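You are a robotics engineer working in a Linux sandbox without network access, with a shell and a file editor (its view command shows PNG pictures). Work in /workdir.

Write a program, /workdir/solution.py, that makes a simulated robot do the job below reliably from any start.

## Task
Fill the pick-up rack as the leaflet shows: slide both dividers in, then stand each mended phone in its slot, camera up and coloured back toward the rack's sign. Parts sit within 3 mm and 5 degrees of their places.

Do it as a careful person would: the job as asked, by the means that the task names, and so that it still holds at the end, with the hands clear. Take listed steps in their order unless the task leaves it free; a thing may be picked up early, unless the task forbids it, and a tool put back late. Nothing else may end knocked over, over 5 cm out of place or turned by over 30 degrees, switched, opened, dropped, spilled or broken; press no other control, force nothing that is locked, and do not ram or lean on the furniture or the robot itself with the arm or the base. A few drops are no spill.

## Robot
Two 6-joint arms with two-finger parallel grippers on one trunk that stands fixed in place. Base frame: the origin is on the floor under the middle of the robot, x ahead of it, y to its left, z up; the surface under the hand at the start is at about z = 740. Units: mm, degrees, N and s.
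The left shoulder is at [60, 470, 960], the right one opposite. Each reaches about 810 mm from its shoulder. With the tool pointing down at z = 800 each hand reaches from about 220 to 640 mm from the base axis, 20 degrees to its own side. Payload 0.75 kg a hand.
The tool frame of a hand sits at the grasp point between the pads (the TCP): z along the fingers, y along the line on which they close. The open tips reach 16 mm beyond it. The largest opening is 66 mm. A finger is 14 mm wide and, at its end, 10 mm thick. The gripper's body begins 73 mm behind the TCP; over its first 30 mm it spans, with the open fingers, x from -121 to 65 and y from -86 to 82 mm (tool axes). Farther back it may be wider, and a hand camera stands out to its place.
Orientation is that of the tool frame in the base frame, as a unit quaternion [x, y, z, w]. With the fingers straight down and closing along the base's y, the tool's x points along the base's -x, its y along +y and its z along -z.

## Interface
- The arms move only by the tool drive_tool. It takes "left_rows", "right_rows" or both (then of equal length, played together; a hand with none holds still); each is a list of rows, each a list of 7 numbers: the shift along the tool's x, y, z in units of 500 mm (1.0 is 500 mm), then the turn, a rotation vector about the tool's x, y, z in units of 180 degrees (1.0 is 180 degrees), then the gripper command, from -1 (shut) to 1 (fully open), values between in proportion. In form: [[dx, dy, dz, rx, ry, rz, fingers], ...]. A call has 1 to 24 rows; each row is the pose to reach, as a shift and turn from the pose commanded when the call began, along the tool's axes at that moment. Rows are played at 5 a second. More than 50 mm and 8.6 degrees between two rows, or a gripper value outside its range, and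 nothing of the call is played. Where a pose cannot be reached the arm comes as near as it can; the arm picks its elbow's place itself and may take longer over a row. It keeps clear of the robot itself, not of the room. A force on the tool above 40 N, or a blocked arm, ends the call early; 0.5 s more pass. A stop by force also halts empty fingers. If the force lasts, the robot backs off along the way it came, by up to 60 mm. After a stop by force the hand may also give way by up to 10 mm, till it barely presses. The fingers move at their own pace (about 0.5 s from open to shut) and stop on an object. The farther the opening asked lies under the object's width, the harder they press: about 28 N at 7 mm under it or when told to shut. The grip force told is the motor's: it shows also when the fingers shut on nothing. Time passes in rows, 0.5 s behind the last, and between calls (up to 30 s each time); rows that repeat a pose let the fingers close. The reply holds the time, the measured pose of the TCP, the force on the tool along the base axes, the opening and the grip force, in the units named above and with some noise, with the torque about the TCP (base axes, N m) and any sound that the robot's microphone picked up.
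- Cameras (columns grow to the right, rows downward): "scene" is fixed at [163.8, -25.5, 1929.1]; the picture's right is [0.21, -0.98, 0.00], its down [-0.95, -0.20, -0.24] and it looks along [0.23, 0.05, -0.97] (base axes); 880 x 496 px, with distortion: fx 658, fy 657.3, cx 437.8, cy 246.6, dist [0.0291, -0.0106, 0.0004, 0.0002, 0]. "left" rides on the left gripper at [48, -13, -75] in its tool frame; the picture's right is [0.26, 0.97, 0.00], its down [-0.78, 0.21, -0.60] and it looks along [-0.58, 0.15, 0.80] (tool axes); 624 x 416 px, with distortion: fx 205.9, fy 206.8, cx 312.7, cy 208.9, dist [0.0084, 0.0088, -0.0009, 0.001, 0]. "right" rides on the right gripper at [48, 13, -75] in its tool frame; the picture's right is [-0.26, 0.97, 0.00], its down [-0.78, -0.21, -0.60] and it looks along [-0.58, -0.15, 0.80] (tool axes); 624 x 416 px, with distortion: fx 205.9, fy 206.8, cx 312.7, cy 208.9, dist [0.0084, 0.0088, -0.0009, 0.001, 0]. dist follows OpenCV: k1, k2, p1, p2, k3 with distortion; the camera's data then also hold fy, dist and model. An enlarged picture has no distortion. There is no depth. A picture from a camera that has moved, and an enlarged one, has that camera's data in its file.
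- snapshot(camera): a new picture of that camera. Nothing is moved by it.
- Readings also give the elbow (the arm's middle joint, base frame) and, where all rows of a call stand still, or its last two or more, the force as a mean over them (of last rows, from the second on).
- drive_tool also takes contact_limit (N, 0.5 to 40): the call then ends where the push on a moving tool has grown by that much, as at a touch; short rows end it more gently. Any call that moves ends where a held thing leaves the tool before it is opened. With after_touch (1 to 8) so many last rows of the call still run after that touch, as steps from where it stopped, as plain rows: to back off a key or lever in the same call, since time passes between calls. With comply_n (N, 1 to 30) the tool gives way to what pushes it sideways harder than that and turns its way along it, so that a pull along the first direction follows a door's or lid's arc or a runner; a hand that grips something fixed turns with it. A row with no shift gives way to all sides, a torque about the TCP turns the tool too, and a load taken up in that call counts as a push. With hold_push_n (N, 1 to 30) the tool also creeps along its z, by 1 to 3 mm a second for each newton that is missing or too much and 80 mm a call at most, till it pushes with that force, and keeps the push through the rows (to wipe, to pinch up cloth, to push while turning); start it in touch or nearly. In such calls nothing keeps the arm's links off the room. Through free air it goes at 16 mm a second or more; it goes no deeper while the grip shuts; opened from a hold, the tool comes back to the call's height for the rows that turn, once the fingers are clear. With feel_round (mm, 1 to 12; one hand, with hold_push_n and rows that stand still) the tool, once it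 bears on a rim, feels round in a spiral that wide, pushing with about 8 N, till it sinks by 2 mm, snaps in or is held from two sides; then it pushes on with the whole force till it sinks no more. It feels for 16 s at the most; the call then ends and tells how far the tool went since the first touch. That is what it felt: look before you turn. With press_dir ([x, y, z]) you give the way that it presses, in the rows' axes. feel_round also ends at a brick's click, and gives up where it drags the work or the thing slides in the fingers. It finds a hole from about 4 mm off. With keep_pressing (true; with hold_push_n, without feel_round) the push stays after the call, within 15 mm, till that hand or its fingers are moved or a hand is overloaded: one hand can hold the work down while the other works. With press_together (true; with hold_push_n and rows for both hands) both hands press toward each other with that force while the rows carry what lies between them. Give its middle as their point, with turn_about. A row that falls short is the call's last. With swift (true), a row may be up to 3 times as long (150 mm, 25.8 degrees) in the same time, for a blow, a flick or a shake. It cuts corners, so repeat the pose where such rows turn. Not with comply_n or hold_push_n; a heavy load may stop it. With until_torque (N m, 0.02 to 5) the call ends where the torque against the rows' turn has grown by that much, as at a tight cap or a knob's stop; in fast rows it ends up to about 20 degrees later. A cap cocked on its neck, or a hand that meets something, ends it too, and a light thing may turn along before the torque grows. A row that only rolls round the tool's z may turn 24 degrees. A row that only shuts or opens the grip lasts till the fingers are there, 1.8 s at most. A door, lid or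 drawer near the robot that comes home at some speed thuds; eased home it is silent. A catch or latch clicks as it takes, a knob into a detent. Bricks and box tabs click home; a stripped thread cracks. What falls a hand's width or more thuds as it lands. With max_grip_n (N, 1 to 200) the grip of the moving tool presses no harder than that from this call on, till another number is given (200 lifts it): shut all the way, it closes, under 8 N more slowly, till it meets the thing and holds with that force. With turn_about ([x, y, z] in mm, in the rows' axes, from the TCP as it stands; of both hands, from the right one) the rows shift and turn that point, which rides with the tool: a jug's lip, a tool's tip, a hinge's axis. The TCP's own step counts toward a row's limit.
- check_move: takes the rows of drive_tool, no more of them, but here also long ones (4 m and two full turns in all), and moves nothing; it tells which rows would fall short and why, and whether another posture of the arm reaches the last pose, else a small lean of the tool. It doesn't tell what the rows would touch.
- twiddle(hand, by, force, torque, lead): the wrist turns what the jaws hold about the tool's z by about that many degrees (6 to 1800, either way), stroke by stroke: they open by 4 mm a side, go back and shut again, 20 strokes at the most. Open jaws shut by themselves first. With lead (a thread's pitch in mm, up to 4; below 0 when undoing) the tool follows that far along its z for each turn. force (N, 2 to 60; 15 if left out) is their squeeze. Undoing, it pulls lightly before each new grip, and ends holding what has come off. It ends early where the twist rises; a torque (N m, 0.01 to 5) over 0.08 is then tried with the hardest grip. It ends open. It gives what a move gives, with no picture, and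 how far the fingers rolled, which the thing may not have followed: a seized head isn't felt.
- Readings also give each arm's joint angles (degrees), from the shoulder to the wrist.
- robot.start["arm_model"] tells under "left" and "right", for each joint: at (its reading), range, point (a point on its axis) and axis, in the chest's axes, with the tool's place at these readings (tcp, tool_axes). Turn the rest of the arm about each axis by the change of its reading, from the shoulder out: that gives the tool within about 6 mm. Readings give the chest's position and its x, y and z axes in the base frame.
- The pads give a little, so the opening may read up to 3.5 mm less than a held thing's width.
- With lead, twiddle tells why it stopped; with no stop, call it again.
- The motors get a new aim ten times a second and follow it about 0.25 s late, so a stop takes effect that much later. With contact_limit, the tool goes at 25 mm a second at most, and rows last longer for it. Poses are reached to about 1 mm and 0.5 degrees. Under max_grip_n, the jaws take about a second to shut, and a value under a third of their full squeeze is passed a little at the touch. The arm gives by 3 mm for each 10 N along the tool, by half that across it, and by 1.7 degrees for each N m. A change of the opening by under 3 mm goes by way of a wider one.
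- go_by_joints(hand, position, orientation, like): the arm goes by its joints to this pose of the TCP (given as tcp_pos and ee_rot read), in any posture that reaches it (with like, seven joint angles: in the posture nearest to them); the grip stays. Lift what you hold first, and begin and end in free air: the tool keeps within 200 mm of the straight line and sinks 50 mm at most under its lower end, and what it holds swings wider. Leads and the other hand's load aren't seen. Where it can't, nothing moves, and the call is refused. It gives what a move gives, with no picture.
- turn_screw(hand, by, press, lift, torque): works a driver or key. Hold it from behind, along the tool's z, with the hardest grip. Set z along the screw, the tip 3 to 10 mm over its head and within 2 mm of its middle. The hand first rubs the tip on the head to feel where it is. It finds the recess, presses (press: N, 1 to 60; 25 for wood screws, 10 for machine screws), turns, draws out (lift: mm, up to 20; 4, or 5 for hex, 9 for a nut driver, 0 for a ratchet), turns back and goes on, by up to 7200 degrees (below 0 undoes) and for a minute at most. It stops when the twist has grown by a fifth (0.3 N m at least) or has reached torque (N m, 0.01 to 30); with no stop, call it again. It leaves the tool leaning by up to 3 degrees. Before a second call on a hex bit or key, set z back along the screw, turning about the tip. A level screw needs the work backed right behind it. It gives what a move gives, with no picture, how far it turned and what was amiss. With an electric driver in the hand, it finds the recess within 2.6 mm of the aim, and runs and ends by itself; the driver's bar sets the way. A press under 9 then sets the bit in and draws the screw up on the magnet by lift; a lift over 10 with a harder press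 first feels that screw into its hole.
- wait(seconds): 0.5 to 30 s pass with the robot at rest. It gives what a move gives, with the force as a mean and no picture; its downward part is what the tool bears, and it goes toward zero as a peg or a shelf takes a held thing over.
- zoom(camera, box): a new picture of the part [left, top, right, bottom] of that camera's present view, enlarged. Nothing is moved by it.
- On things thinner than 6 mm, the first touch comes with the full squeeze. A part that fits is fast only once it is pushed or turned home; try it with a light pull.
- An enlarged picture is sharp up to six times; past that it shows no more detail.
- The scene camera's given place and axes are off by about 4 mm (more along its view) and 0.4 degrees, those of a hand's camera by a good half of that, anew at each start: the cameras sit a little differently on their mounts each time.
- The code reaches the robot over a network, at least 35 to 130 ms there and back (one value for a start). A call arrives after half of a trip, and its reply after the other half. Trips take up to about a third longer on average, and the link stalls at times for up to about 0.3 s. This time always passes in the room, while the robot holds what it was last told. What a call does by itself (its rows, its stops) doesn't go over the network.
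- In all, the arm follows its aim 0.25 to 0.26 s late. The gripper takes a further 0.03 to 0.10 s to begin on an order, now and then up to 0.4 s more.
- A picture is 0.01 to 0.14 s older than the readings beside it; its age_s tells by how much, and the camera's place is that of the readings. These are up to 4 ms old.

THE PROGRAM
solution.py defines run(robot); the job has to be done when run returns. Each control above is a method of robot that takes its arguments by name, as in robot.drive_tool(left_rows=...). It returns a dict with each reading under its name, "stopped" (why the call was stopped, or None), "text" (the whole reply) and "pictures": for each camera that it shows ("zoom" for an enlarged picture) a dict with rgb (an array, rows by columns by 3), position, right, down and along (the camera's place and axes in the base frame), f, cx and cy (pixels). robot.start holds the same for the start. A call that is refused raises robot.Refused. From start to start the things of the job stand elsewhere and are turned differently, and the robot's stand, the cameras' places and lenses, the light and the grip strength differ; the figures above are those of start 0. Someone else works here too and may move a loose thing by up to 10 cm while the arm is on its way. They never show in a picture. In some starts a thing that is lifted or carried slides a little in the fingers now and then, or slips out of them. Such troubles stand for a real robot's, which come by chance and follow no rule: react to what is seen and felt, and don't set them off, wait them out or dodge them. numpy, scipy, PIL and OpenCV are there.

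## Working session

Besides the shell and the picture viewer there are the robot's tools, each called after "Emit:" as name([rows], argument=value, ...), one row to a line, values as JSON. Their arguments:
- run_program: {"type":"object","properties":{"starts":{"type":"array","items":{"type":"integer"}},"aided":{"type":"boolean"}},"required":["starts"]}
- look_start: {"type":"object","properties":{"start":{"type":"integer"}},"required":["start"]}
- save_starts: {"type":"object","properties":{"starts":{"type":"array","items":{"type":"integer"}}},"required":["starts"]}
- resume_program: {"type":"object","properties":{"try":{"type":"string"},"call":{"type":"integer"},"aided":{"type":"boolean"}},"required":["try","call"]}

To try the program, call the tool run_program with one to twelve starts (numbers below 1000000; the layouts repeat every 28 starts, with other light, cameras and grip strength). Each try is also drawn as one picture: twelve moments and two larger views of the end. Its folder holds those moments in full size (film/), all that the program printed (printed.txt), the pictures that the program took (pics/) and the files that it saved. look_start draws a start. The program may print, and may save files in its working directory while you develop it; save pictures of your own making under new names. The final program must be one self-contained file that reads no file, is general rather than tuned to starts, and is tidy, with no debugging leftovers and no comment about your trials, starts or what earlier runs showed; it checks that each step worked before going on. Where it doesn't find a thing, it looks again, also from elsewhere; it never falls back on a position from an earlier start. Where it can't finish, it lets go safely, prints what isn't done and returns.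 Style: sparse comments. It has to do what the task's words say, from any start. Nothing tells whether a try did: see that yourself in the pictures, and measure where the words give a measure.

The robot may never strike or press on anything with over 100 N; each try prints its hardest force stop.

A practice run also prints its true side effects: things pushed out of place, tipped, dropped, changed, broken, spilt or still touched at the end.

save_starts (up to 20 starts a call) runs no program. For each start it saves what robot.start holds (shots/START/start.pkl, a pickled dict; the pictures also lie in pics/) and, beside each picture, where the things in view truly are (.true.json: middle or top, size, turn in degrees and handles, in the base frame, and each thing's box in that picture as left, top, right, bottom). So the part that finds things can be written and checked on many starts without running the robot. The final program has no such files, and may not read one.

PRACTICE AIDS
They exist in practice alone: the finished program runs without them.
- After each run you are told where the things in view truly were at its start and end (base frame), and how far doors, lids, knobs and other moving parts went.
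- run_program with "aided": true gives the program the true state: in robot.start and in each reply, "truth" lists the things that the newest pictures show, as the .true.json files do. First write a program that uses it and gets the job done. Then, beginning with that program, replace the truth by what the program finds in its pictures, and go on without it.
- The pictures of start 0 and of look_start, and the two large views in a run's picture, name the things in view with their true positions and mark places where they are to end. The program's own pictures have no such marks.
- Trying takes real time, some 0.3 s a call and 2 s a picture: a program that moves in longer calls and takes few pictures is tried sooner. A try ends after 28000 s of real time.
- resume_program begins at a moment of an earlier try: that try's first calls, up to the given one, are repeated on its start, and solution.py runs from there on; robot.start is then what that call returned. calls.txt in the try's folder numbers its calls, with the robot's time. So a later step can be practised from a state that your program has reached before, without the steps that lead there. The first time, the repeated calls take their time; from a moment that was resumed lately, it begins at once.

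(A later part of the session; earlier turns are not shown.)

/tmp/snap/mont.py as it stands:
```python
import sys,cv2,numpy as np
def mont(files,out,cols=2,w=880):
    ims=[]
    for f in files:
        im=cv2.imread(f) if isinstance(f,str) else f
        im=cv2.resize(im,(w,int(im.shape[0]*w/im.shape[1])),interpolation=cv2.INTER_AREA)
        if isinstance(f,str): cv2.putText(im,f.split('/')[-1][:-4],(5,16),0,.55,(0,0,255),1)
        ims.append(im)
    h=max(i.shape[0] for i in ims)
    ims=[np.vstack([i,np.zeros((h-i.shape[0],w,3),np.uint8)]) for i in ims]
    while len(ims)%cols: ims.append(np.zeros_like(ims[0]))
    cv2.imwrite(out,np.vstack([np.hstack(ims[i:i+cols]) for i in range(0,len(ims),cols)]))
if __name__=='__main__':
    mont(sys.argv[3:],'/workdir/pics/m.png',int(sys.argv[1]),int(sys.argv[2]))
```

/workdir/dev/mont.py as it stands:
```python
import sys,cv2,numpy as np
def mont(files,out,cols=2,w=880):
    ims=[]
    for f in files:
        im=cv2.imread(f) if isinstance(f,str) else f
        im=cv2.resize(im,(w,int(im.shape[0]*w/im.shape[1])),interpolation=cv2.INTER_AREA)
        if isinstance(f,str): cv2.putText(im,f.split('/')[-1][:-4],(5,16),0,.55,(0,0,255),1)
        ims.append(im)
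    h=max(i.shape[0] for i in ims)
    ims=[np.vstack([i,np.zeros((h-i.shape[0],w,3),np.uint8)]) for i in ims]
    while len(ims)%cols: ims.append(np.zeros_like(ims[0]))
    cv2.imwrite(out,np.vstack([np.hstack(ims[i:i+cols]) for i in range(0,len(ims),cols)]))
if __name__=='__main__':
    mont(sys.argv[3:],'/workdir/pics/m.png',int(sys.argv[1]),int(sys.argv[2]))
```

View /workdir/runs/033_start2809/film.png

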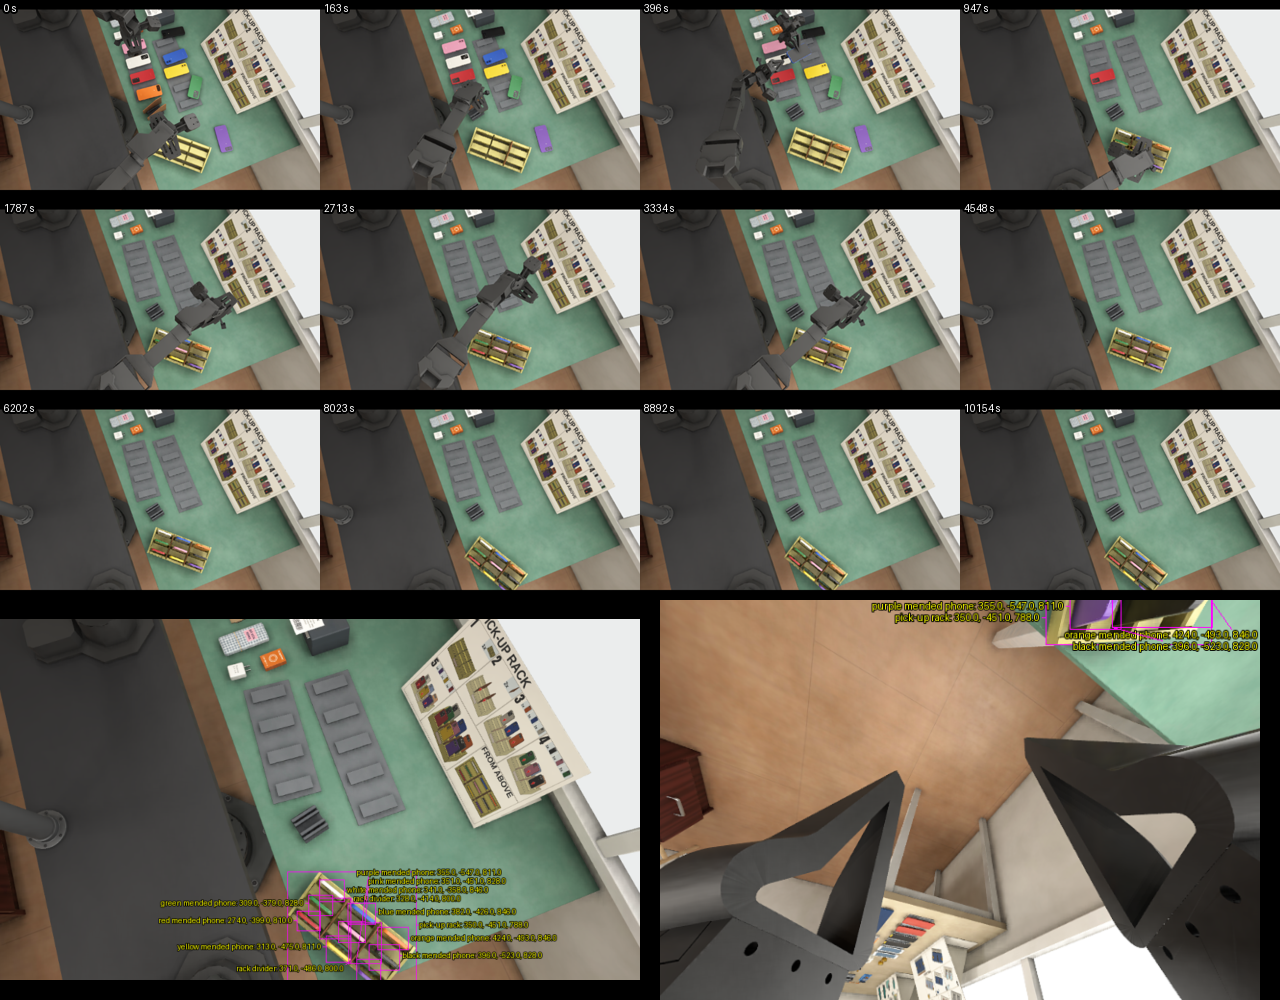

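```bash
cd /workdir/runs/033_start2809; sed -n 1085,1215p dbg.txt | cut -c1-170
```

```text
  f494 c696 right orange phone q 0.42 n 66 col 0.6 d [-1.1 -0.2  2.9  0.2  0.2  0. ] 
  f495 c696 right orange phone q 0.55 n 66 col 0.7 d [-1.   0.  -2.5 -1.6 -0.1 -0. ] 
  f496 c696 right orange phone q 0.82 n 67 col 0.6 d [-0.5 -0.1  5.1  3.7  0.3 -0.1] 
  CHECK orange phone [-0.1 -1.2  0.1] 1.2 mm 1.3 deg 
  f497 c696 right green phone q 0.82 n 81 col 0.8 d [ 0.   0.  -1.5 -0.1 -0.1  0. ] 
  f498 c696 right green phone q 0.79 n 78 col 0.7 d [-0.2  0.  -5.9 -4.5  0.1 -0. ] 
  f499 c696 right green phone q 0.76 n 79 col 0.6 d [ 0.7 -0.   4.1  3.4 -0.2  0.1] 
  CHECK green phone [1.1 1.5 0. ] 1.9 mm 0.1 deg 
  f500 c696 right pink phone q 0.89 n 69 col 0.7 d [ 0.2 -0.   0.   0.  -0.2  0. ] 
  f501 c696 right pink phone q 0.86 n 69 col 1.2 d [ 0.1  0.1 -5.1 -3.7 -0.1 -0. ] 
  f502 c696 right pink phone q 0.88 n 67 col 0.8 d [ 0.4 -0.1  5.3  3.8 -0.3  0.1] 
  CHECK pink phone [ 1.5 -0.  -0. ] 1.5 mm 0.2 deg 
  f503 c696 right black phone q 0.77 n 87 col 1.7 d [-0.1 -0.1  0.2  0.   0.4 -0. ] 
  f504 c696 right black phone q 0.74 n 87 col 2.2 d [ 0.2 -0.  -5.2 -3.5  0.2  0. ] 
  f505 c696 right black phone q 0.66 n 86 col 1.5 d [-0.3 -0.1  5.7  3.7  0.4  0. ] 
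  CHECK black phone [ 1.7 -0.2 -0.1] 1.7 mm 0.4 deg 
  f506 c696 right red phone q 0.83 n 84 col 0.5 d [-0.8  0.  -1.8 -0.1 -0.   0. ] 
  f507 c696 right red phone q 0.43 n 74 col 0.9 d [ 2.9  0.  -2.6 -1.6 -0.  -0. ] 
  f508 c696 right red phone q 0.74 n 81 col 0.6 d [ 0.1 -0.   3.5  3.6 -0.3  0.1] 
  CHECK red phone [0.6 1.8 0. ] 1.9 mm 0.1 deg 
  f509 c696 right yellow phone q 0.88 n 68 col 1.1 d [ 0.2 -0.   0.5  0.  -0.2  0. ] 
  f510 c696 right yellow phone q 0.86 n 70 col 1.1 d [-0.   0.  -4.5 -3.9 -0.  -0. ] 
  f511 c696 right yellow phone q 0.42 n 72 col 2.3 d [-0.1 -0.   1.8  1.2 -0.   0. ] 
  CHECK yellow phone [ 1.8 -0.5 -0. ] 1.9 mm 0.2 deg 
  f512 c696 right purple phone q 0.85 n 86 col 1.1 d [-0.1 -0.1  0.1 -0.   0.3  0. ] 
  f513 c696 right purple phone q 0.82 n 87 col 1.2 d [ 0.2 -0.1 -4.6 -4.3  0.1  0.1] 
  f514 c696 right purple phone q 0.84 n 89 col 1.1 d [-0.5 -0.1  4.8  4.3  0.5 -0.1] 
  CHECK purple phone [ 0.9 -0.1 -0.1] 0.9 mm 0.3 deg 
    go c696-697 right at [ 289.8 -699.8 1030. ] q [-46.  -6. 103.   2.  84.   2.] off [-0.1 -1.1 -2.2 -0.6 -0.3  0. ] w 22.1
  f515 c698 scene rack q 0.54 n 1087 d [-0.7  0.9 -0.8  0.3  0.1  0. ] 
  f516 c698 scene rack q 0.54 n 1082 d [-0.7  0.8 -0.6  0.3  0.1  0. ] 
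  f517 c700 scene rack q 0.12 n 1121 d [ 2.   0.  12.8  0.4 -2.4 -0. ] 
  f518 c700 scene rack q 0.55 n 956 d [ 0.1 -2.1 -0.6  0.9  0.2 -0. ] 
  f519 c701 scene rack q 0.57 n 270 d [  0.8 -20.8   3.1   0.4   0.2   1.1] 
  f520 c701 scene rack q 0.49 n 311 d [-1.3 14.6  1.2 -0.8 -0.3  1.1] 
  f521 c702 scene rack q 0.15 n 692 d [ 0.5  1.7  0.8 -0.2  0.3  1.6] 
  f522 c702 scene rack q 0.14 n 784 d [-0.1 -4.7  0.9  0.  -2.3  1.5] 
  f523 c703 scene rack q 0.07 n 252 d [-1.3 -4.2 -3.7  0.1 -0.7  4.6] 
  f524 c703 scene rack q 0.11 n 208 d [-1.5 -2.7  3.2  0.1 -0.4 -0.5] 
  f525 c704 scene rack q 0.25 n 595 d [-2.4 -0.6 -2.9  0.  -0.   0. ] 
  f526 c704 scene rack q 0.28 n 564 d [-2.  -0.9 -5.5  0.  -0.1  0. ] 
    go c704-706 right at [186.6 212.2 951.2] q [ 83.  46.  53. -20.  38.  15.] off [ 3.4  4.7  3.8 -0.   0.5  0.3] w 22.1
  FRONT 0.4 [201.2 -88.9 124.2]
  f527 c707 right rack q 0.22 n 155 d [-2.  10.2  4.8  0.7  0.4 -0.1] 
  f528 c707 right rack q 0.07 n 99 d [ 1.6 19.5  1.7  0.3  0.   6.6] 
Trying again: the rack is not where it was.
 > recover 707 t 1126.8
    go c707-709 right at [ 289.8 -699.8 1030. ] q [-46.  -6. 103.   2.  84.   2.] off [-1.8  0.4  0.  -0.7 -0.4 -0.6] w 22.1
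  f529 c711 scene rack q 0.25 n 594 d [-2.1 -0.8 -4.   0.  -0.   0. ] 
  f530 c711 scene rack q 0.25 n 598 d [-6.2 -0.8 -4.6  0.  -0.1  0. ] 
  f531 c713 scene rack q 0.11 n 1300 d [ 1.  -0.3 11.   0.8 -1.3  1. ] 
  f532 c713 scene rack q 0.54 n 1120 d [ 0.3 -2.1 -0.4  0.9  0.1  1. ] 
  f533 c714 scene rack q 0.30 n 207 d [ 0.3 10.3 -6.3 -0.3 -0.9  0.8] 
  f534 c714 scene rack q 0.24 n 320 d [-0.1 11.5  8.9 -0.5  2.3  0.8] 
  f535 c715 scene rack q 0.57 n 269 d [  0.6 -20.7   3.5   0.5   0.3   1.1] 
  f536 c715 scene rack q 0.49 n 310 d [-0.8 14.5  1.7 -0.8 -0.2  1.1] 
  f537 c716 scene rack q 0.09 n 491 d [ 3.6  3.5 -3.2 -0.1 -2.   1.7] 
  f538 c716 scene rack q 0.07 n 528 d [ 8.2  6.9  3.5 -0.2 -0.7  6.5] 
  f539 c717 scene rack q 0.24 n 601 d [-2.5 -0.6 -2.5  0.   0.   0. ] 
  f540 c717 scene rack q 0.23 n 603 d [-5.3 -0.9 -4.6  0.  -0.1  0. ] 
 > review 717 t 1135.9 red phone
    go c717-719 right at [181.5 218.9 955.9] q [ 84.  48.  46. -20.  44.  31.] off [4.5 2.5 2.2 0.  0.  0. ] w 22.1
  FRONT 0 [ 187.9 -107.1  133.2]
  f542 c720 right rack q 0.12 n 79 d [-0.4 14.5  1.8  0.4  0.1 -1.1] 
  f543 c720 right rack q 0.14 n 88 d [-13.1  19.6   1.5   0.2   0.1   0.7] 
Trying again: the rack is not where it was.
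 > recover 720 t 1163.5
    go c720-722 right at [ 289.8 -699.8 1030. ] q [-46.  -6. 103.   2.  84.   2.] off [-0.1 -1.4 -2.2 -0.5 -0.3 -0.2] w 22.1
  f544 c724 scene rack q 0.25 n 606 d [-1.3 -0.8 -3.9  0.  -0.   0. ] 
  f545 c724 scene rack q 0.28 n 564 d [-1.9 -1.  -5.5  0.  -0.1  0. ] 
  f546 c726 scene rack q 0.12 n 1121 d [ 0.3  2.1 14.3  1.6 -2.3  0.2] 
  f547 c726 scene rack q 0.56 n 953 d [ 0.1 -2.1 -0.3  0.8  0.2 -0. ] 
  f548 c727 scene rack q 0.33 n 295 d [-1.9  3.3 -4.5  0.2 -1.   1. ] 
  f549 c727 scene rack q 0.24 n 313 d [ 2.1 10.   6.6 -0.4  2.4  0.9] 
  f550 c728 scene rack q 0.58 n 271 d [  0.5 -20.7   3.7   0.4   0.5   1.1] 
  f551 c728 scene rack q 0.49 n 312 d [-0.7 14.6  2.1 -0.8 -0.3  1.1] 
  f552 c729 scene rack q 0.08 n 491 d [ 2.9  4.3 -6.3  0.3 -1.9  0.6] 
  f553 c729 scene rack q 0.06 n 543 d [ 8.3  6.1  5.  -0.2 -0.7  6.6] 
  f554 c730 scene rack q 0.25 n 596 d [-1.3 -0.9 -4.2  0.  -0.   0.1] 
  f555 c730 scene rack q 0.25 n 593 d [-5.4 -0.9 -4.5  0.  -0.1  0.1] 
 > review 730 t 1172.1 red phone
    go c730-733 right at [151.  228.  945.4] q [  91.   54.   42.  -42.   49. -165.] off [ 0.2 -5.5  1.   0.1  0.3  0.1] w 22.1
  FRONT 0 [ 111.9 -134.3  184.2]
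  f557 c734 right rack q 0.05 n 70 d [ 0.   0.9  0.1  0.  -0.   0. ] 
  f558 c734 right rack q 0.01 n 36 d [ 0.1 -2.6 -0.2 -0.  -0.  -0.3] 
Trying again: the rack is not where it was.
 > recover 734 t 1201.4
    go c734-736 right at [ 289.8 -699.8 1030. ] q [-46.  -6. 103.   2.  84.   2.] off [ 0.4  0.4 -2.8 -0.2 -0.3 -0.5] w 22.1
  f559 c738 scene rack q 0.23 n 594 d [-1.8 -0.8 -3.8  0.  -0.   0.1] 
  f560 c738 scene rack q 0.28 n 564 d [-1.9 -1.  -5.7  0.  -0.1  0.1] 
  f561 c740 scene rack q 0.12 n 1108 d [ 1.6 -0.2 13.2  0.1 -2.1  0.3] 
  f562 c740 scene rack q 0.56 n 957 d [ 0.1 -2.  -0.7  1.   0.2 -0. ] 
  f563 c741 scene rack q 0.29 n 236 d [ 0.1 10.4 -6.8 -0.  -1.4 -2. ] 
  f564 c741 scene rack q 0.21 n 286 d [ 1.8 12.   6.8 -0.5  1.4 -1.9] 
  f565 c742 scene rack q 0.58 n 275 d [  0.6 -20.8   3.3   0.4   0.2   1.1] 
  f566 c742 scene rack q 0.49 n 312 d [-0.8 14.6  2.  -0.7 -0.3  1.1] 
  f567 c743 scene rack q 0.13 n 455 d [ -7.   -6.5 -10.8  -0.1   2.4  -5.8] 
  f568 c743 scene rack q 0.09 n 429 d [-3.1 -2.8  5.   0.2  0.7 -1.2] 
  f569 c744 scene rack q 0.27 n 559 d [-1.9 -0.8 -3.9  0.  -0.   0. ] 
  f570 c744 scene rack q 0.28 n 562 d [-2.2 -0.9 -5.5  0.  -0.1  0. ] 
 > review 744 t 1213.0 red phone
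    go c744-746 right at [182.4 212.6 949.7] q [ 84.  46.  54. -23.  37.  16.] off [-1.7  1.3  2.   0.  -0.4  0.3] w 22.1
  FRONT 0 [199.7 -90.1 125.8]
  f572 c747 right rack q 0.26 n 82 d [-1.8 14.6  2.5  0.6  0.1 -0.7] 
  f573 c747 right rack q 0.11 n 75 d [-17.9  22.3   3.2   0.4   0.3   1.4] 
Leaving it for now: the rack is not where it was.
    go c747-749 right at [ 289.8 -699.8 1030. ] q [-46.  -6. 103.   2.  84.   3.] off [ 0.5 -0.3 -1.6 -0.  -0.  -0.3] w 22.1
 > draw_rack_near 749 t 1249.0
 > review 749 t 1249.0 red phone
    go c749-751 right at [152.9 220.4 938.5] q [ 90.  48.  54. -47.  41. 163.] off [-0.8 -4.2  0.3  0.4 -0.1 -0.1] w 22.1
  FRONT 0 [ 127.6 -154.3  156.7]
  f574 c752 right rack q 0.11 n 36 d [-2.8  0.4  0.6  0.1  0.1  0.2] 
  f575 c752 right rack q 0.17 n 43 d [-3.8  0.4  0.2 -0.   0.1  0.1] 
Trying again: the rack is not where it was.
 > recover 752 t 1256.7
    go c752-754 right at [ 289.8 -699.8 1030. ] q [-46.  -6. 102.   2.  84.   2.] off [-1.1 -2.7 -1.  -0.3 -0.  -0.3] w 22.1
  f576 c756 scene rack q 0.25 n 593 d [-2.5 -0.6 -2.4  0.   0.   0. ] 
  f577 c756 scene rack q 0.25 n 580 d [-7.3 -0.6 -2.4  0.  -0.   0. ] 
  f578 c758 scene rack q 0.12 n 1113 d [ 2.1 -0.  14.3  0.2 -2.6  0.3] 
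  f579 c758 scene rack q 0.56 n 955 d [ 0.1 -2.  -0.5  1.   0.1 -0. ] 
  f580 c759 scene rack q 0.29 n 291 d [-2.1  2.1 -1.8  0.3 -0.6  0.8] 
  f581 c759 scene rack q 0.23 n 330 d [ 2.3 11.6  8.5 -0.6  2.3  0.9] 
  f582 c760 scene rack q 0.57 n 273 d [  1.  -20.8   2.6   0.5   0.1   1.2] 
  f583 c760 scene rack q 0.49 n 306 d [-0.9 14.6  1.7 -0.8 -0.3  1.1] 
  f584 c761 scene rack q 0.10 n 442 d [ 3.4  3.8 -3.8  0.  -1.5  2.1] 
  f585 c761 scene rack q 0.04 n 592 d [ 7.1  1.9  3.1  0.1 -0.5  4.1] 
  f586 c762 scene rack q 0.22 n 592 d [-2.  -0.6 -3.3  0.  -0.   0. ] 
  f587 c762 scene rack q 0.27 n 586 d [-2.3 -0.9 -5.8  0.  -0.1  0. ] 
 > review 762 t 1265.1 red phone
    go c762-764 right at [152.4 222.6 940. ] q [ 90.  50.  49. -42.  46.  68.] off [ 5.3  0.8 -0.4 -0.1  0.2  0.3] w 22.1
  FRONT 0 [ 171.3 -156.2  110.2]
```

```bash
cd /workdir/runs/033_start2809; grep -E ' rack q ' dbg.txt | awk '{print $2,$3,$6,$8}' | head -150 | tr '\n' ';'; echo; sed -n 1,30p dbg.txt | cut -c1-150
```

```text
c8 scene 0.24 1678;c8 scene 0.70 1757;c9 scene 0.70 1790;c25 scene 0.70 1790;c28 right 0.70 993;c31 right 0.77 1101;c35 right 0.80 1140;c37 right 0.80 1136;c39 right 0.70 1073;c41 scene 0.70 1774;c59 scene 0.70 1780;c90 right 0.72 1419;c104 right 0.70 1026;c106 right 0.67 1057;c124 right 0.69 1301;c137 right 0.79 537;c139 right 0.79 556;c184 right 0.76 715;c190 right 0.75 829;c193 right 0.76 834;c197 right 0.82 1146;c199 scene 0.69 1508;c201 right 0.81 859;c266 right 0.74 583;c275 right 0.75 537;c279 right 0.76 540;c283 right 0.81 1034;c285 scene 0.70 1210;c315 right 0.76 332;c321 right 0.80 312;c325 right 0.81 303;c329 right 0.64 933;c331 scene 0.70 1169;c360 right 0.67 396;c366 right 0.70 320;c369 right 0.69 327;c373 right 0.65 329;c377 right 0.83 764;c379 scene 0.70 1115;c410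 right 0.70 260;c416 right 0.64 262;c419 right 0.65 282;c423 right 0.65 851;c425 scene 0.66 1152;c469 right 0.71 322;c475 right 0.65 268;c478 right 0.65 285;c482 right 0.63 766;c484 scene 0.63 1168;c536 right 0.68 165;c542 right 0.62 189;c542 right 0.57 197;c546 right 0.60 149;c546 right 0.69 134;c553 right 0.67 146;c557 right 0.67 642;c559 scene 0.64 1130;c589 right 0.65 204;c598 right 0.76 164;c601 right 0.61 191;c601 right 0.61 188;c605 right 0.70 611;c607 scene 0.63 1120;c622 scene 0.57 1167;c622 scene 0.57 1163;c654 right 0.79 114;c660 right 0.78 157;c665 right 0.78 151;c672 right 0.81 148;c683 right 0.79 144;c696 right 0.69 535;c698 scene 0.54 1087;c698 scene 0.54 1082;c700 scene 0.12 1121;c700 scene 0.55 956;c701 scene 0.57 270;c701 scene 0.49 311;c702 scene 0.15 692;c702 scene 0.14 784;c703 scene 0.07 252;c703 scene 0.11 208;c704 scene 0.25 595;c704 scene 0.28 564;c707 right 0.22 155;c707 right 0.07 99;c711 scene 0.25 594;c711 scene 0.25 598;c713 scene 0.11 1300;c713 scene 0.54 1120;c714 scene 0.30 207;c714 scene 0.24 320;c715 scene 0.57 269;c715 scene 0.49 310;c716 scene 0.09 491;c716 scene 0.07 528;c717 scene 0.24 601;c717 scene 0.23 603;c720 right 0.12 79;c720 right 0.14 88;c724 scene 0.25 606;c724 scene 0.28 564;c726 scene 0.12 1121;c726 scene 0.56 953;c727 scene 0.33 295;c727 scene 0.24 313;c728 scene 0.58 271;c728 scene 0.49 312;c729 scene 0.08 491;c729 scene 0.06 543;c730 scene 0.25 596;c730 scene 0.25 593;c734 right 0.05 70;c734 right 0.01 36;c738 scene 0.23 594;c738 scene 0.28 564;c740 scene 0.12 1108;c740 scene 0.56 957;c741 scene 0.29 236;c741 scene 0.21 286;c742 scene 0.58 275;c742 scene 0.49 312;c743 scene 0.13 455;c743 scene 0.09 429;c744 scene 0.27 559;c744 scene 0.28 562;c747 right 0.26 82;c747 right 0.11 75;c752 right 0.11 36;c752 right 0.17 43;c756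 scene 0.25 593;c756 scene 0.25 580;c758 scene 0.12 1113;c758 scene 0.56 955;c759 scene 0.29 291;c759 scene 0.23 330;c760 scene 0.57 273;c760 scene 0.49 306;c761 scene 0.10 442;c761 scene 0.04 592;c762 scene 0.22 592;c762 scene 0.27 586;c765 right 0.05 93;c765 right 0.03 147;c769 scene 0.22 597;c769 scene 0.23 606;c771 scene 0.10 1290;c771 scene 0.54 1126;c772 scene 0.30 308;c772 scene 0.23 340;c773 scene 0.58 270;
    go c1-2 right at [ 289.8 -699.8 1030. ] q [-45.  -6. 103.  -0.  83.  -0.] off [ 0.2  0.8 -0.1  0.1 -0.2 -0.3] w 66.1
    go c3-4 left at [ 289.8  699.8 1030. ] q [ 45.  -6. 103.   0.  83.   0.] off [-0.5  0.3 -1.6 -0.1 -0.2  0.1] w 65.8
  f001 c8 scene rack q 0.24 n 1678 d [ 3.8 -3.1 13.5 -3.7 -3.   0.2] 
  f002 c8 scene rack q 0.70 n 1757 d [-1.1 -2.  -2.9  0.6  0.2 -0. ] 
  f003 c9 scene rack q 0.70 n 1790 d [ 0.   0.5 -3.6  0.5  0.1 -0. ] 
  f004 c10 scene white phone q 0.93 n 197 col 0.2 plain 0.84 end -5.05 d [ 0.1  0.3  0.2 -0.1  0.2 -1.1] 
  f005 c11 scene blue phone q 0.89 n 211 col 0.2 plain 0.99 end 2.97 d [ 0.3  0.2 -2.  -0.2  0.3 -0.4] 
  f006 c12 scene orange phone q 0.91 n 196 col 0.8 plain 0.99 end -3.85 d [-0.6  0.6 -1.7 -0.4  0.7 -0.7] 
  f007 c13 scene green phone q 0.85 n 204 col 0.6 plain 0.99 end 1.45 d [-0.7 -1.2 -7.   4.8 -8.   0.5] 
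  f008 c14 scene pink phone q 0.93 n 197 col 0.6 plain 1.00 end -3.57 d [-0.1 -0.3  1.  -0.2  0.2 -1.1] 
  f009 c15 scene black phone q 0.84 n 204 col 0.7 plain 0.96 end 2.07 d [ 4.9 -0.6 -1.8  0.5 11.2  0.1] 
  f010 c16 scene red phone q 0.92 n 198 col 0.3 plain 0.99 end 3.25 d [ 0.5  0.7 -0.8 -0.2  0.4  0.9] 
  f011 c17 scene yellow phone q 0.90 n 212 col 1.2 plain 1.00 end -3.50 d [ 0.6 -0.2 -1.4  0.2  0.2  1.5] 
  f012 c18 scene purple phone q 0.45 n 202 col 1.0 plain 1.00 end 2.25 d [ 0.  -0.9 -1.7  1.3 -0.6 -0.1] 
  f013 c18 scene purple phone q 0.45 n 202 col 1.0 plain 1.00 end 2.27 d [  0.4 -13.8  -0.4   1.8  -0.4  -0.3] 
  f014 c18 scene purple phone q 0.45 n 202 col 0.9 plain 1.00 end 2.25 d [-0.2 11.9 -2.5  1.5 -0.7 -0.2] 
  f015 c19 scene purple phone q 0.08 n 197 col 4.9 plain 0.39 end 0.45 d [ 2.2  1.7 -1.2  2.7  3.1  5.3] 
  f016 c20 scene left divider q 0.91 n 123 col 0.5 d [ 1.6 -3.  -3.2  0.5 -1.1 -0.7] 
  f017 c20 scene left divider q 0.48 n 114 col 0.5 d [ 4.2 -3.8 -0.1 -0.1 -3.6  7.9] 
  f018 c21 scene right divider q 0.08 n 118 col 0.8 d [-3.4  4.1  2.4 -0.2  0.8 -0.5] 
  f019 c21 scene right divider q 0.25 n 130 col 0.8 d [-6.7  2.3 -3.4  0.1  0.2 -6.6] 
  f020 c22 scene right divider q 0.90 n 121 col 0.5 d [ 0.8  0.6 -0.6  0.4 -0.1 -0. ] 
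  f021 c22 scene right divider q 0.60 n 116 col 0.5 d [ 7.   0.9  0.8 -1.3 -5.   9.7] 
  f022 c23 scene purple phone q 0.45 n 202 col 0.9 plain 1.00 end 2.25 d [-0.  -0.9 -1.7  1.6 -0.3 -0.2] 
  f023 c23 scene purple phone q 0.45 n 202 col 0.9 plain 1.00 end 2.27 d [  0.3 -13.7  -0.3   2.2  -0.1  -0.3] 
  f024 c23 scene purple phone q 0.45 n 202 col 1.0 plain 1.00 end 2.24 d [-0.1 11.9 -2.5  1.5 -0.7 -0.2] 
  f025 c24 scene purple phone q 0.10 n 204 col 4.9 plain 0.39 end 0.46 d [ 4.9  1.4 -1.3  5.6  1.8  7.5] 
 > calibrate 24 t 9.5 right rack 
  f027 c25 scene rack q 0.70 n 1790 d [-0.1  0.4 -3.3  0.5  0.1  0. ] 
    go c25-26 right at [ 381.7 -403.2 1009.2] q [ 11.  -6. 106.   2.  79.  -1.] off [ 0.8 -0.3 -1.  -0.   0.3 -0.1] w 66.1
```

```bash
cd /workdir/runs/033_start2809; python3 ../../dev/mont.py 3 600 f003_c009.jpg f515_c698.jpg f518_c700.jpg f519_c701.jpg f525_c704.jpg f012_c018.jpg; grep -n 'purple' dbg.txt | head -30 | cut -c1-150; cat ../../dev/p5_scene.py
```

```text
14:  f012 c18 scene purple phone q 0.45 n 202 col 1.0 plain 1.00 end 2.25 d [ 0.  -0.9 -1.7  1.3 -0.6 -0.1] 
15:  f013 c18 scene purple phone q 0.45 n 202 col 1.0 plain 1.00 end 2.27 d [  0.4 -13.8  -0.4   1.8  -0.4  -0.3] 
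16:  f014 c18 scene purple phone q 0.45 n 202 col 0.9 plain 1.00 end 2.25 d [-0.2 11.9 -2.5  1.5 -0.7 -0.2] 
17:  f015 c19 scene purple phone q 0.08 n 197 col 4.9 plain 0.39 end 0.45 d [ 2.2  1.7 -1.2  2.7  3.1  5.3] 
24:  f022 c23 scene purple phone q 0.45 n 202 col 0.9 plain 1.00 end 2.25 d [-0.  -0.9 -1.7  1.6 -0.3 -0.2] 
25:  f023 c23 scene purple phone q 0.45 n 202 col 0.9 plain 1.00 end 2.27 d [  0.3 -13.7  -0.3   2.2  -0.1  -0.3] 
26:  f024 c23 scene purple phone q 0.45 n 202 col 1.0 plain 1.00 end 2.24 d [-0.1 11.9 -2.5  1.5 -0.7 -0.2] 
27:  f025 c24 scene purple phone q 0.10 n 204 col 4.9 plain 0.39 end 0.46 d [ 4.9  1.4 -1.3  5.6  1.8  7.5] 
65:  f056 c68 scene purple phone q 0.45 n 203 col 0.9 plain 1.00 end 2.25 d [-1.1 -0.2 -1.4  1.8 -0.9 -0.1] 
66:  f057 c68 scene purple phone q 0.45 n 204 col 0.9 plain 1.00 end 2.27 d [ -0.9 -13.   -0.7   1.1  -0.7   0.1] 
67:  f058 c68 scene purple phone q 0.45 n 203 col 0.9 plain 1.00 end 2.23 d [-1.3 12.6 -2.7 -1.5 -1.4  0.9] 
68:  f059 c69 scene purple phone q 0.10 n 194 col 3.8 plain 0.36 end 0.57 d [  1.8   3.7  -1.   -3.9 -10.5  -1.4] 
73:  f064 c72 scene purple phone q 0.45 n 203 col 0.9 plain 1.00 end 2.25 d [-1.1 -0.2 -1.5  1.5 -1.  -0. ] 
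74:  f065 c72 scene purple phone q 0.45 n 204 col 0.9 plain 1.00 end 2.28 d [ -0.9 -13.   -0.8   1.   -0.8   0.2] 
75:  f066 c72 scene purple phone q 0.46 n 203 col 0.9 plain 1.00 end 2.23 d [-1.4 12.7 -2.8 -1.3 -1.4  0.8] 
76:  f067 c73 scene purple phone q 0.08 n 196 col 4.8 plain 0.37 end 0.56 d [  1.8   3.2  -1.2  -3.8 -10.8  -1.5] 
727: > search 484 t 772.5 purple phone
728:  f338 c486 scene purple phone q 0.45 n 203 col 0.9 plain 1.00 end 2.23 d [-1.1 -0.2 -1.8  1.5 -1.1  0. ] 
729:  f339 c486 scene purple phone q 0.45 n 204 col 0.9 plain 1.00 end 2.26 d [ -0.9 -13.   -0.7   1.1  -0.8   0.1] 
730:  f340 c486 scene purple phone q 0.46 n 203 col 0.9 plain 1.00 end 2.22 d [-1.4 12.7 -2.9 -1.3 -1.4  0.8] 
731:  f341 c487 scene purple phone q 0.10 n 195 col 3.6 plain 0.35 end 0.57 d [  1.8   4.4  -0.8  -4.6 -10.3  -1.2] 
733:  f342 c490 right purple phone q 0.89 n 169 col 0.9 plain 1.00 end 2.24 d [ -2.2   7.9 -10.3  -0.5  -0.9  -4.1] 
734: > pick 490 t 781.2 purple phone
736:  f343 c493 right purple phone q 0.91 n 147 col 0.4 plain 0.97 end 3.46 d [-0.   0.  -1.8  0.8  0.8 -0.4] 
738:  f344 c495 right purple phone q 0.93 n 123 col 0.3 plain 0.78 end 2.26 d [-0.  -0.1 -0.7 -0.4  0.2  0.1] 
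745:  f345 c501 right purple phone q 0.91 n 106 col 0.2 d [-0.  -0.7  0.7  0.1  0.2 -0.4] 
746:  f346 c501 right purple phone q 0.92 n 107 col 0.2 d [-0.  -1.   0.7  0.2  0.2 -0.4] 
749:  f347 c503 right purple phone q 0.92 n 107 col 0.3 d [-0.  -0.7  0.8  0.2 -0.  -0.3] 
750:  f348 c503 right purple phone q 0.92 n 107 col 0.3 d [-0.  -0.8  0.8  0.3 -0.1 -0.3] 
752:  f349 c506 left purple phone q 0.87 n 57 col 0.2 d [-0.9  0.8  0.3 -1.2 -0.2 -0.2] 


# ---------------------------------------------------------------- searching the table

AREA = box(200, 830, -640, 640, TABLE, TABLE)
CELL, LEVEL = 2.5, TABLE + 15


class TopView:
    """A picture laid flat on the table; rows run along x and columns along y."""

    def __init__(self, view):
        self.view, self.corner = view, AREA[0, :2]
        cells = np.indices(((AREA[-1] - AREA[0])[:2] / CELL).astype(int)).transpose(1, 2, 0)
        self.points = np.dstack([self.corner + cells * CELL, np.full(cells.shape[:2], LEVEL)])
        P = apply(inv(view.T), self.points)
        u = view.pixels(P)
        self.seen = view.inside(u, 0) & (P[..., 2] > 0) & ~view.hidden(P)
        self.image = view.sample(u, cv2.GaussianBlur(view.image, (0, 0), 0.6))
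        self.tones = tone(self.image)

    def white_balance(self):
        """The gains that give the table its usual colour."""
        green = self.seen & (self.tones[..., 0] < -0.08) & (abs(self.tones[..., 1]) < 0.35)
        return (COLOURS["table"] / np.median(self.image[green], 0)).astype(np.float32)

    def likeness(self, *names):
        far = [unlike(self.tones, self.view.tone_of(name), 1.2 if name == "white" else 0.45) for name in names]
        return np.where(self.seen, 1 / (1 + (np.min(far, 0) / 0.9) ** 2), 0)

    def cells(self, points):
        eye = self.view.T[:3, 3]
        flat = eye + (points - eye) * ((LEVEL - eye[2]) / (points[..., 2:] - eye[2]))
        return (flat[..., :2] - self.corner) / CELL

    def shape(self, points, size=None, origin=(0, 0)):
        hull = cv2.convexHull(np.rint((self.cells(points) - origin)[:, ::-1] * 16).astype(np.int32))
        mask = np.zeros(size or self.seen.shape, np.uint8)
        return cv2.fillConvexPoly(mask, hull, 255, cv2.LINE_AA, 4).astype(np.float32) / 255

    def match(self, likeness, points, stances, count, near=None):
        """Poses at which the outline of these points is filled with a colour that its surroundings lack."""
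        middle = np.array([480.0, -150.0]) if near is None else near
        centre, low = (middle - self.corner) / CELL, np.zeros(2, int)
        reach = int(abs(self.cells(apply(shift(*middle) @ np.array(stances), points)) - centre).max()) + 5
        if near is not None:
            low = np.maximum(centre - reach - 10, 0).astype(int)
            likeness = likeness[low[0]:low[0] + 2 * reach + 20, low[1]:low[1] + 2 * reach + 20]
        size = [next_fast_len(n + reach, True) for n in likeness.shape]
        spectrum = rfft2(np.float32(likeness), size)
        scores = []
        for stance in stances:
            inner = self.shape(apply(shift(*middle) @ stance, points), (2 * reach + 1,) * 2, centre - reach)
            ring = cv2.dilate(inner, cv2.getStructuringElement(cv2.MORPH_ELLIPSE, (7, 7))) - inner
            kernel = rfft2((inner / inner.sum() - ring / ring.sum())[::-1, ::-1], size)
            scores.append(irfft2(spectrum * kernel, size)[reach:, reach:][:likeness.shape[0], :likeness.shape[1]])
        best, which = np.max(scores, 0), np.argmax(scores, 0)
        if near is not None:
            best[np.hypot(*(np.indices(best.shape).T + low - centre).T) > 8] = -1
        found = []
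        for _ in range(count):
            at = np.unravel_index(best.argmax(), best.shape)
            found.append((best[at], shift(*(self.corner + (low + at) * CELL)) @ stances[which[at]]))
            outline = self.shape(apply(found[-1][1], points), best.shape, low)
            best[cv2.dilate(outline, np.ones((13, 13))) > 0] = -1
        return found


def stances(height, step, span=360, R=np.eye(3)):
    return [pose(rz(yaw) @ R, (0, 0, height)) for yaw in np.arange(0, span, step)]


def face_of(view, M):
    """The face that a phone shows, at two pixels to the mm, with its y down the rows."""
    y, x = np.mgrid[-60:60.1:0.5, -27:27.1:0.5]
    P = apply(M, np.dstack([x, y, np.full(x.shape, 3.9 * np.sign(aspect(M)))]))
    u = view.pixels(P)
    return view.sample(u), view.inside(u, 0) & ~view.hidden(P)


def camera_end(view, M):
    """Above zero where the lenses and the flash lie at the +y end."""
    face, seen = face_of(view, M)
    seen &= aspect(M) > 0.3
    grey = cv2.GaussianBlur(np.log(face.mean(2) + 25), (0, 0), 1.0)
    marks = np.clip(abs(grey - cv2.GaussianBlur(grey, (0, 0), 5)) - 0.02, 0, 0.25) * seen
    return np.log((marks[-90:-8, 8:66].mean() + 0.001) / (marks[8:90, -66:-8].mean() + 0.001))


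def plainness(view, M):
    """Near 1 on the smooth middle of a phone, near 0 on print."""
    face, seen = (part[80:160, 14:-14] for part in face_of(view, M))
    grey, seen = np.log(face.mean(2) + 25), minimum_filter(seen, 41)
    marks = abs(cv2.GaussianBlur(grey, (0, 0), 2) - cv2.GaussianBlur(grey, (0, 0), 8))
    return 1 / (1 + (marks[seen].mean() / 0.02) ** 2) if seen.any() else 0.6
```

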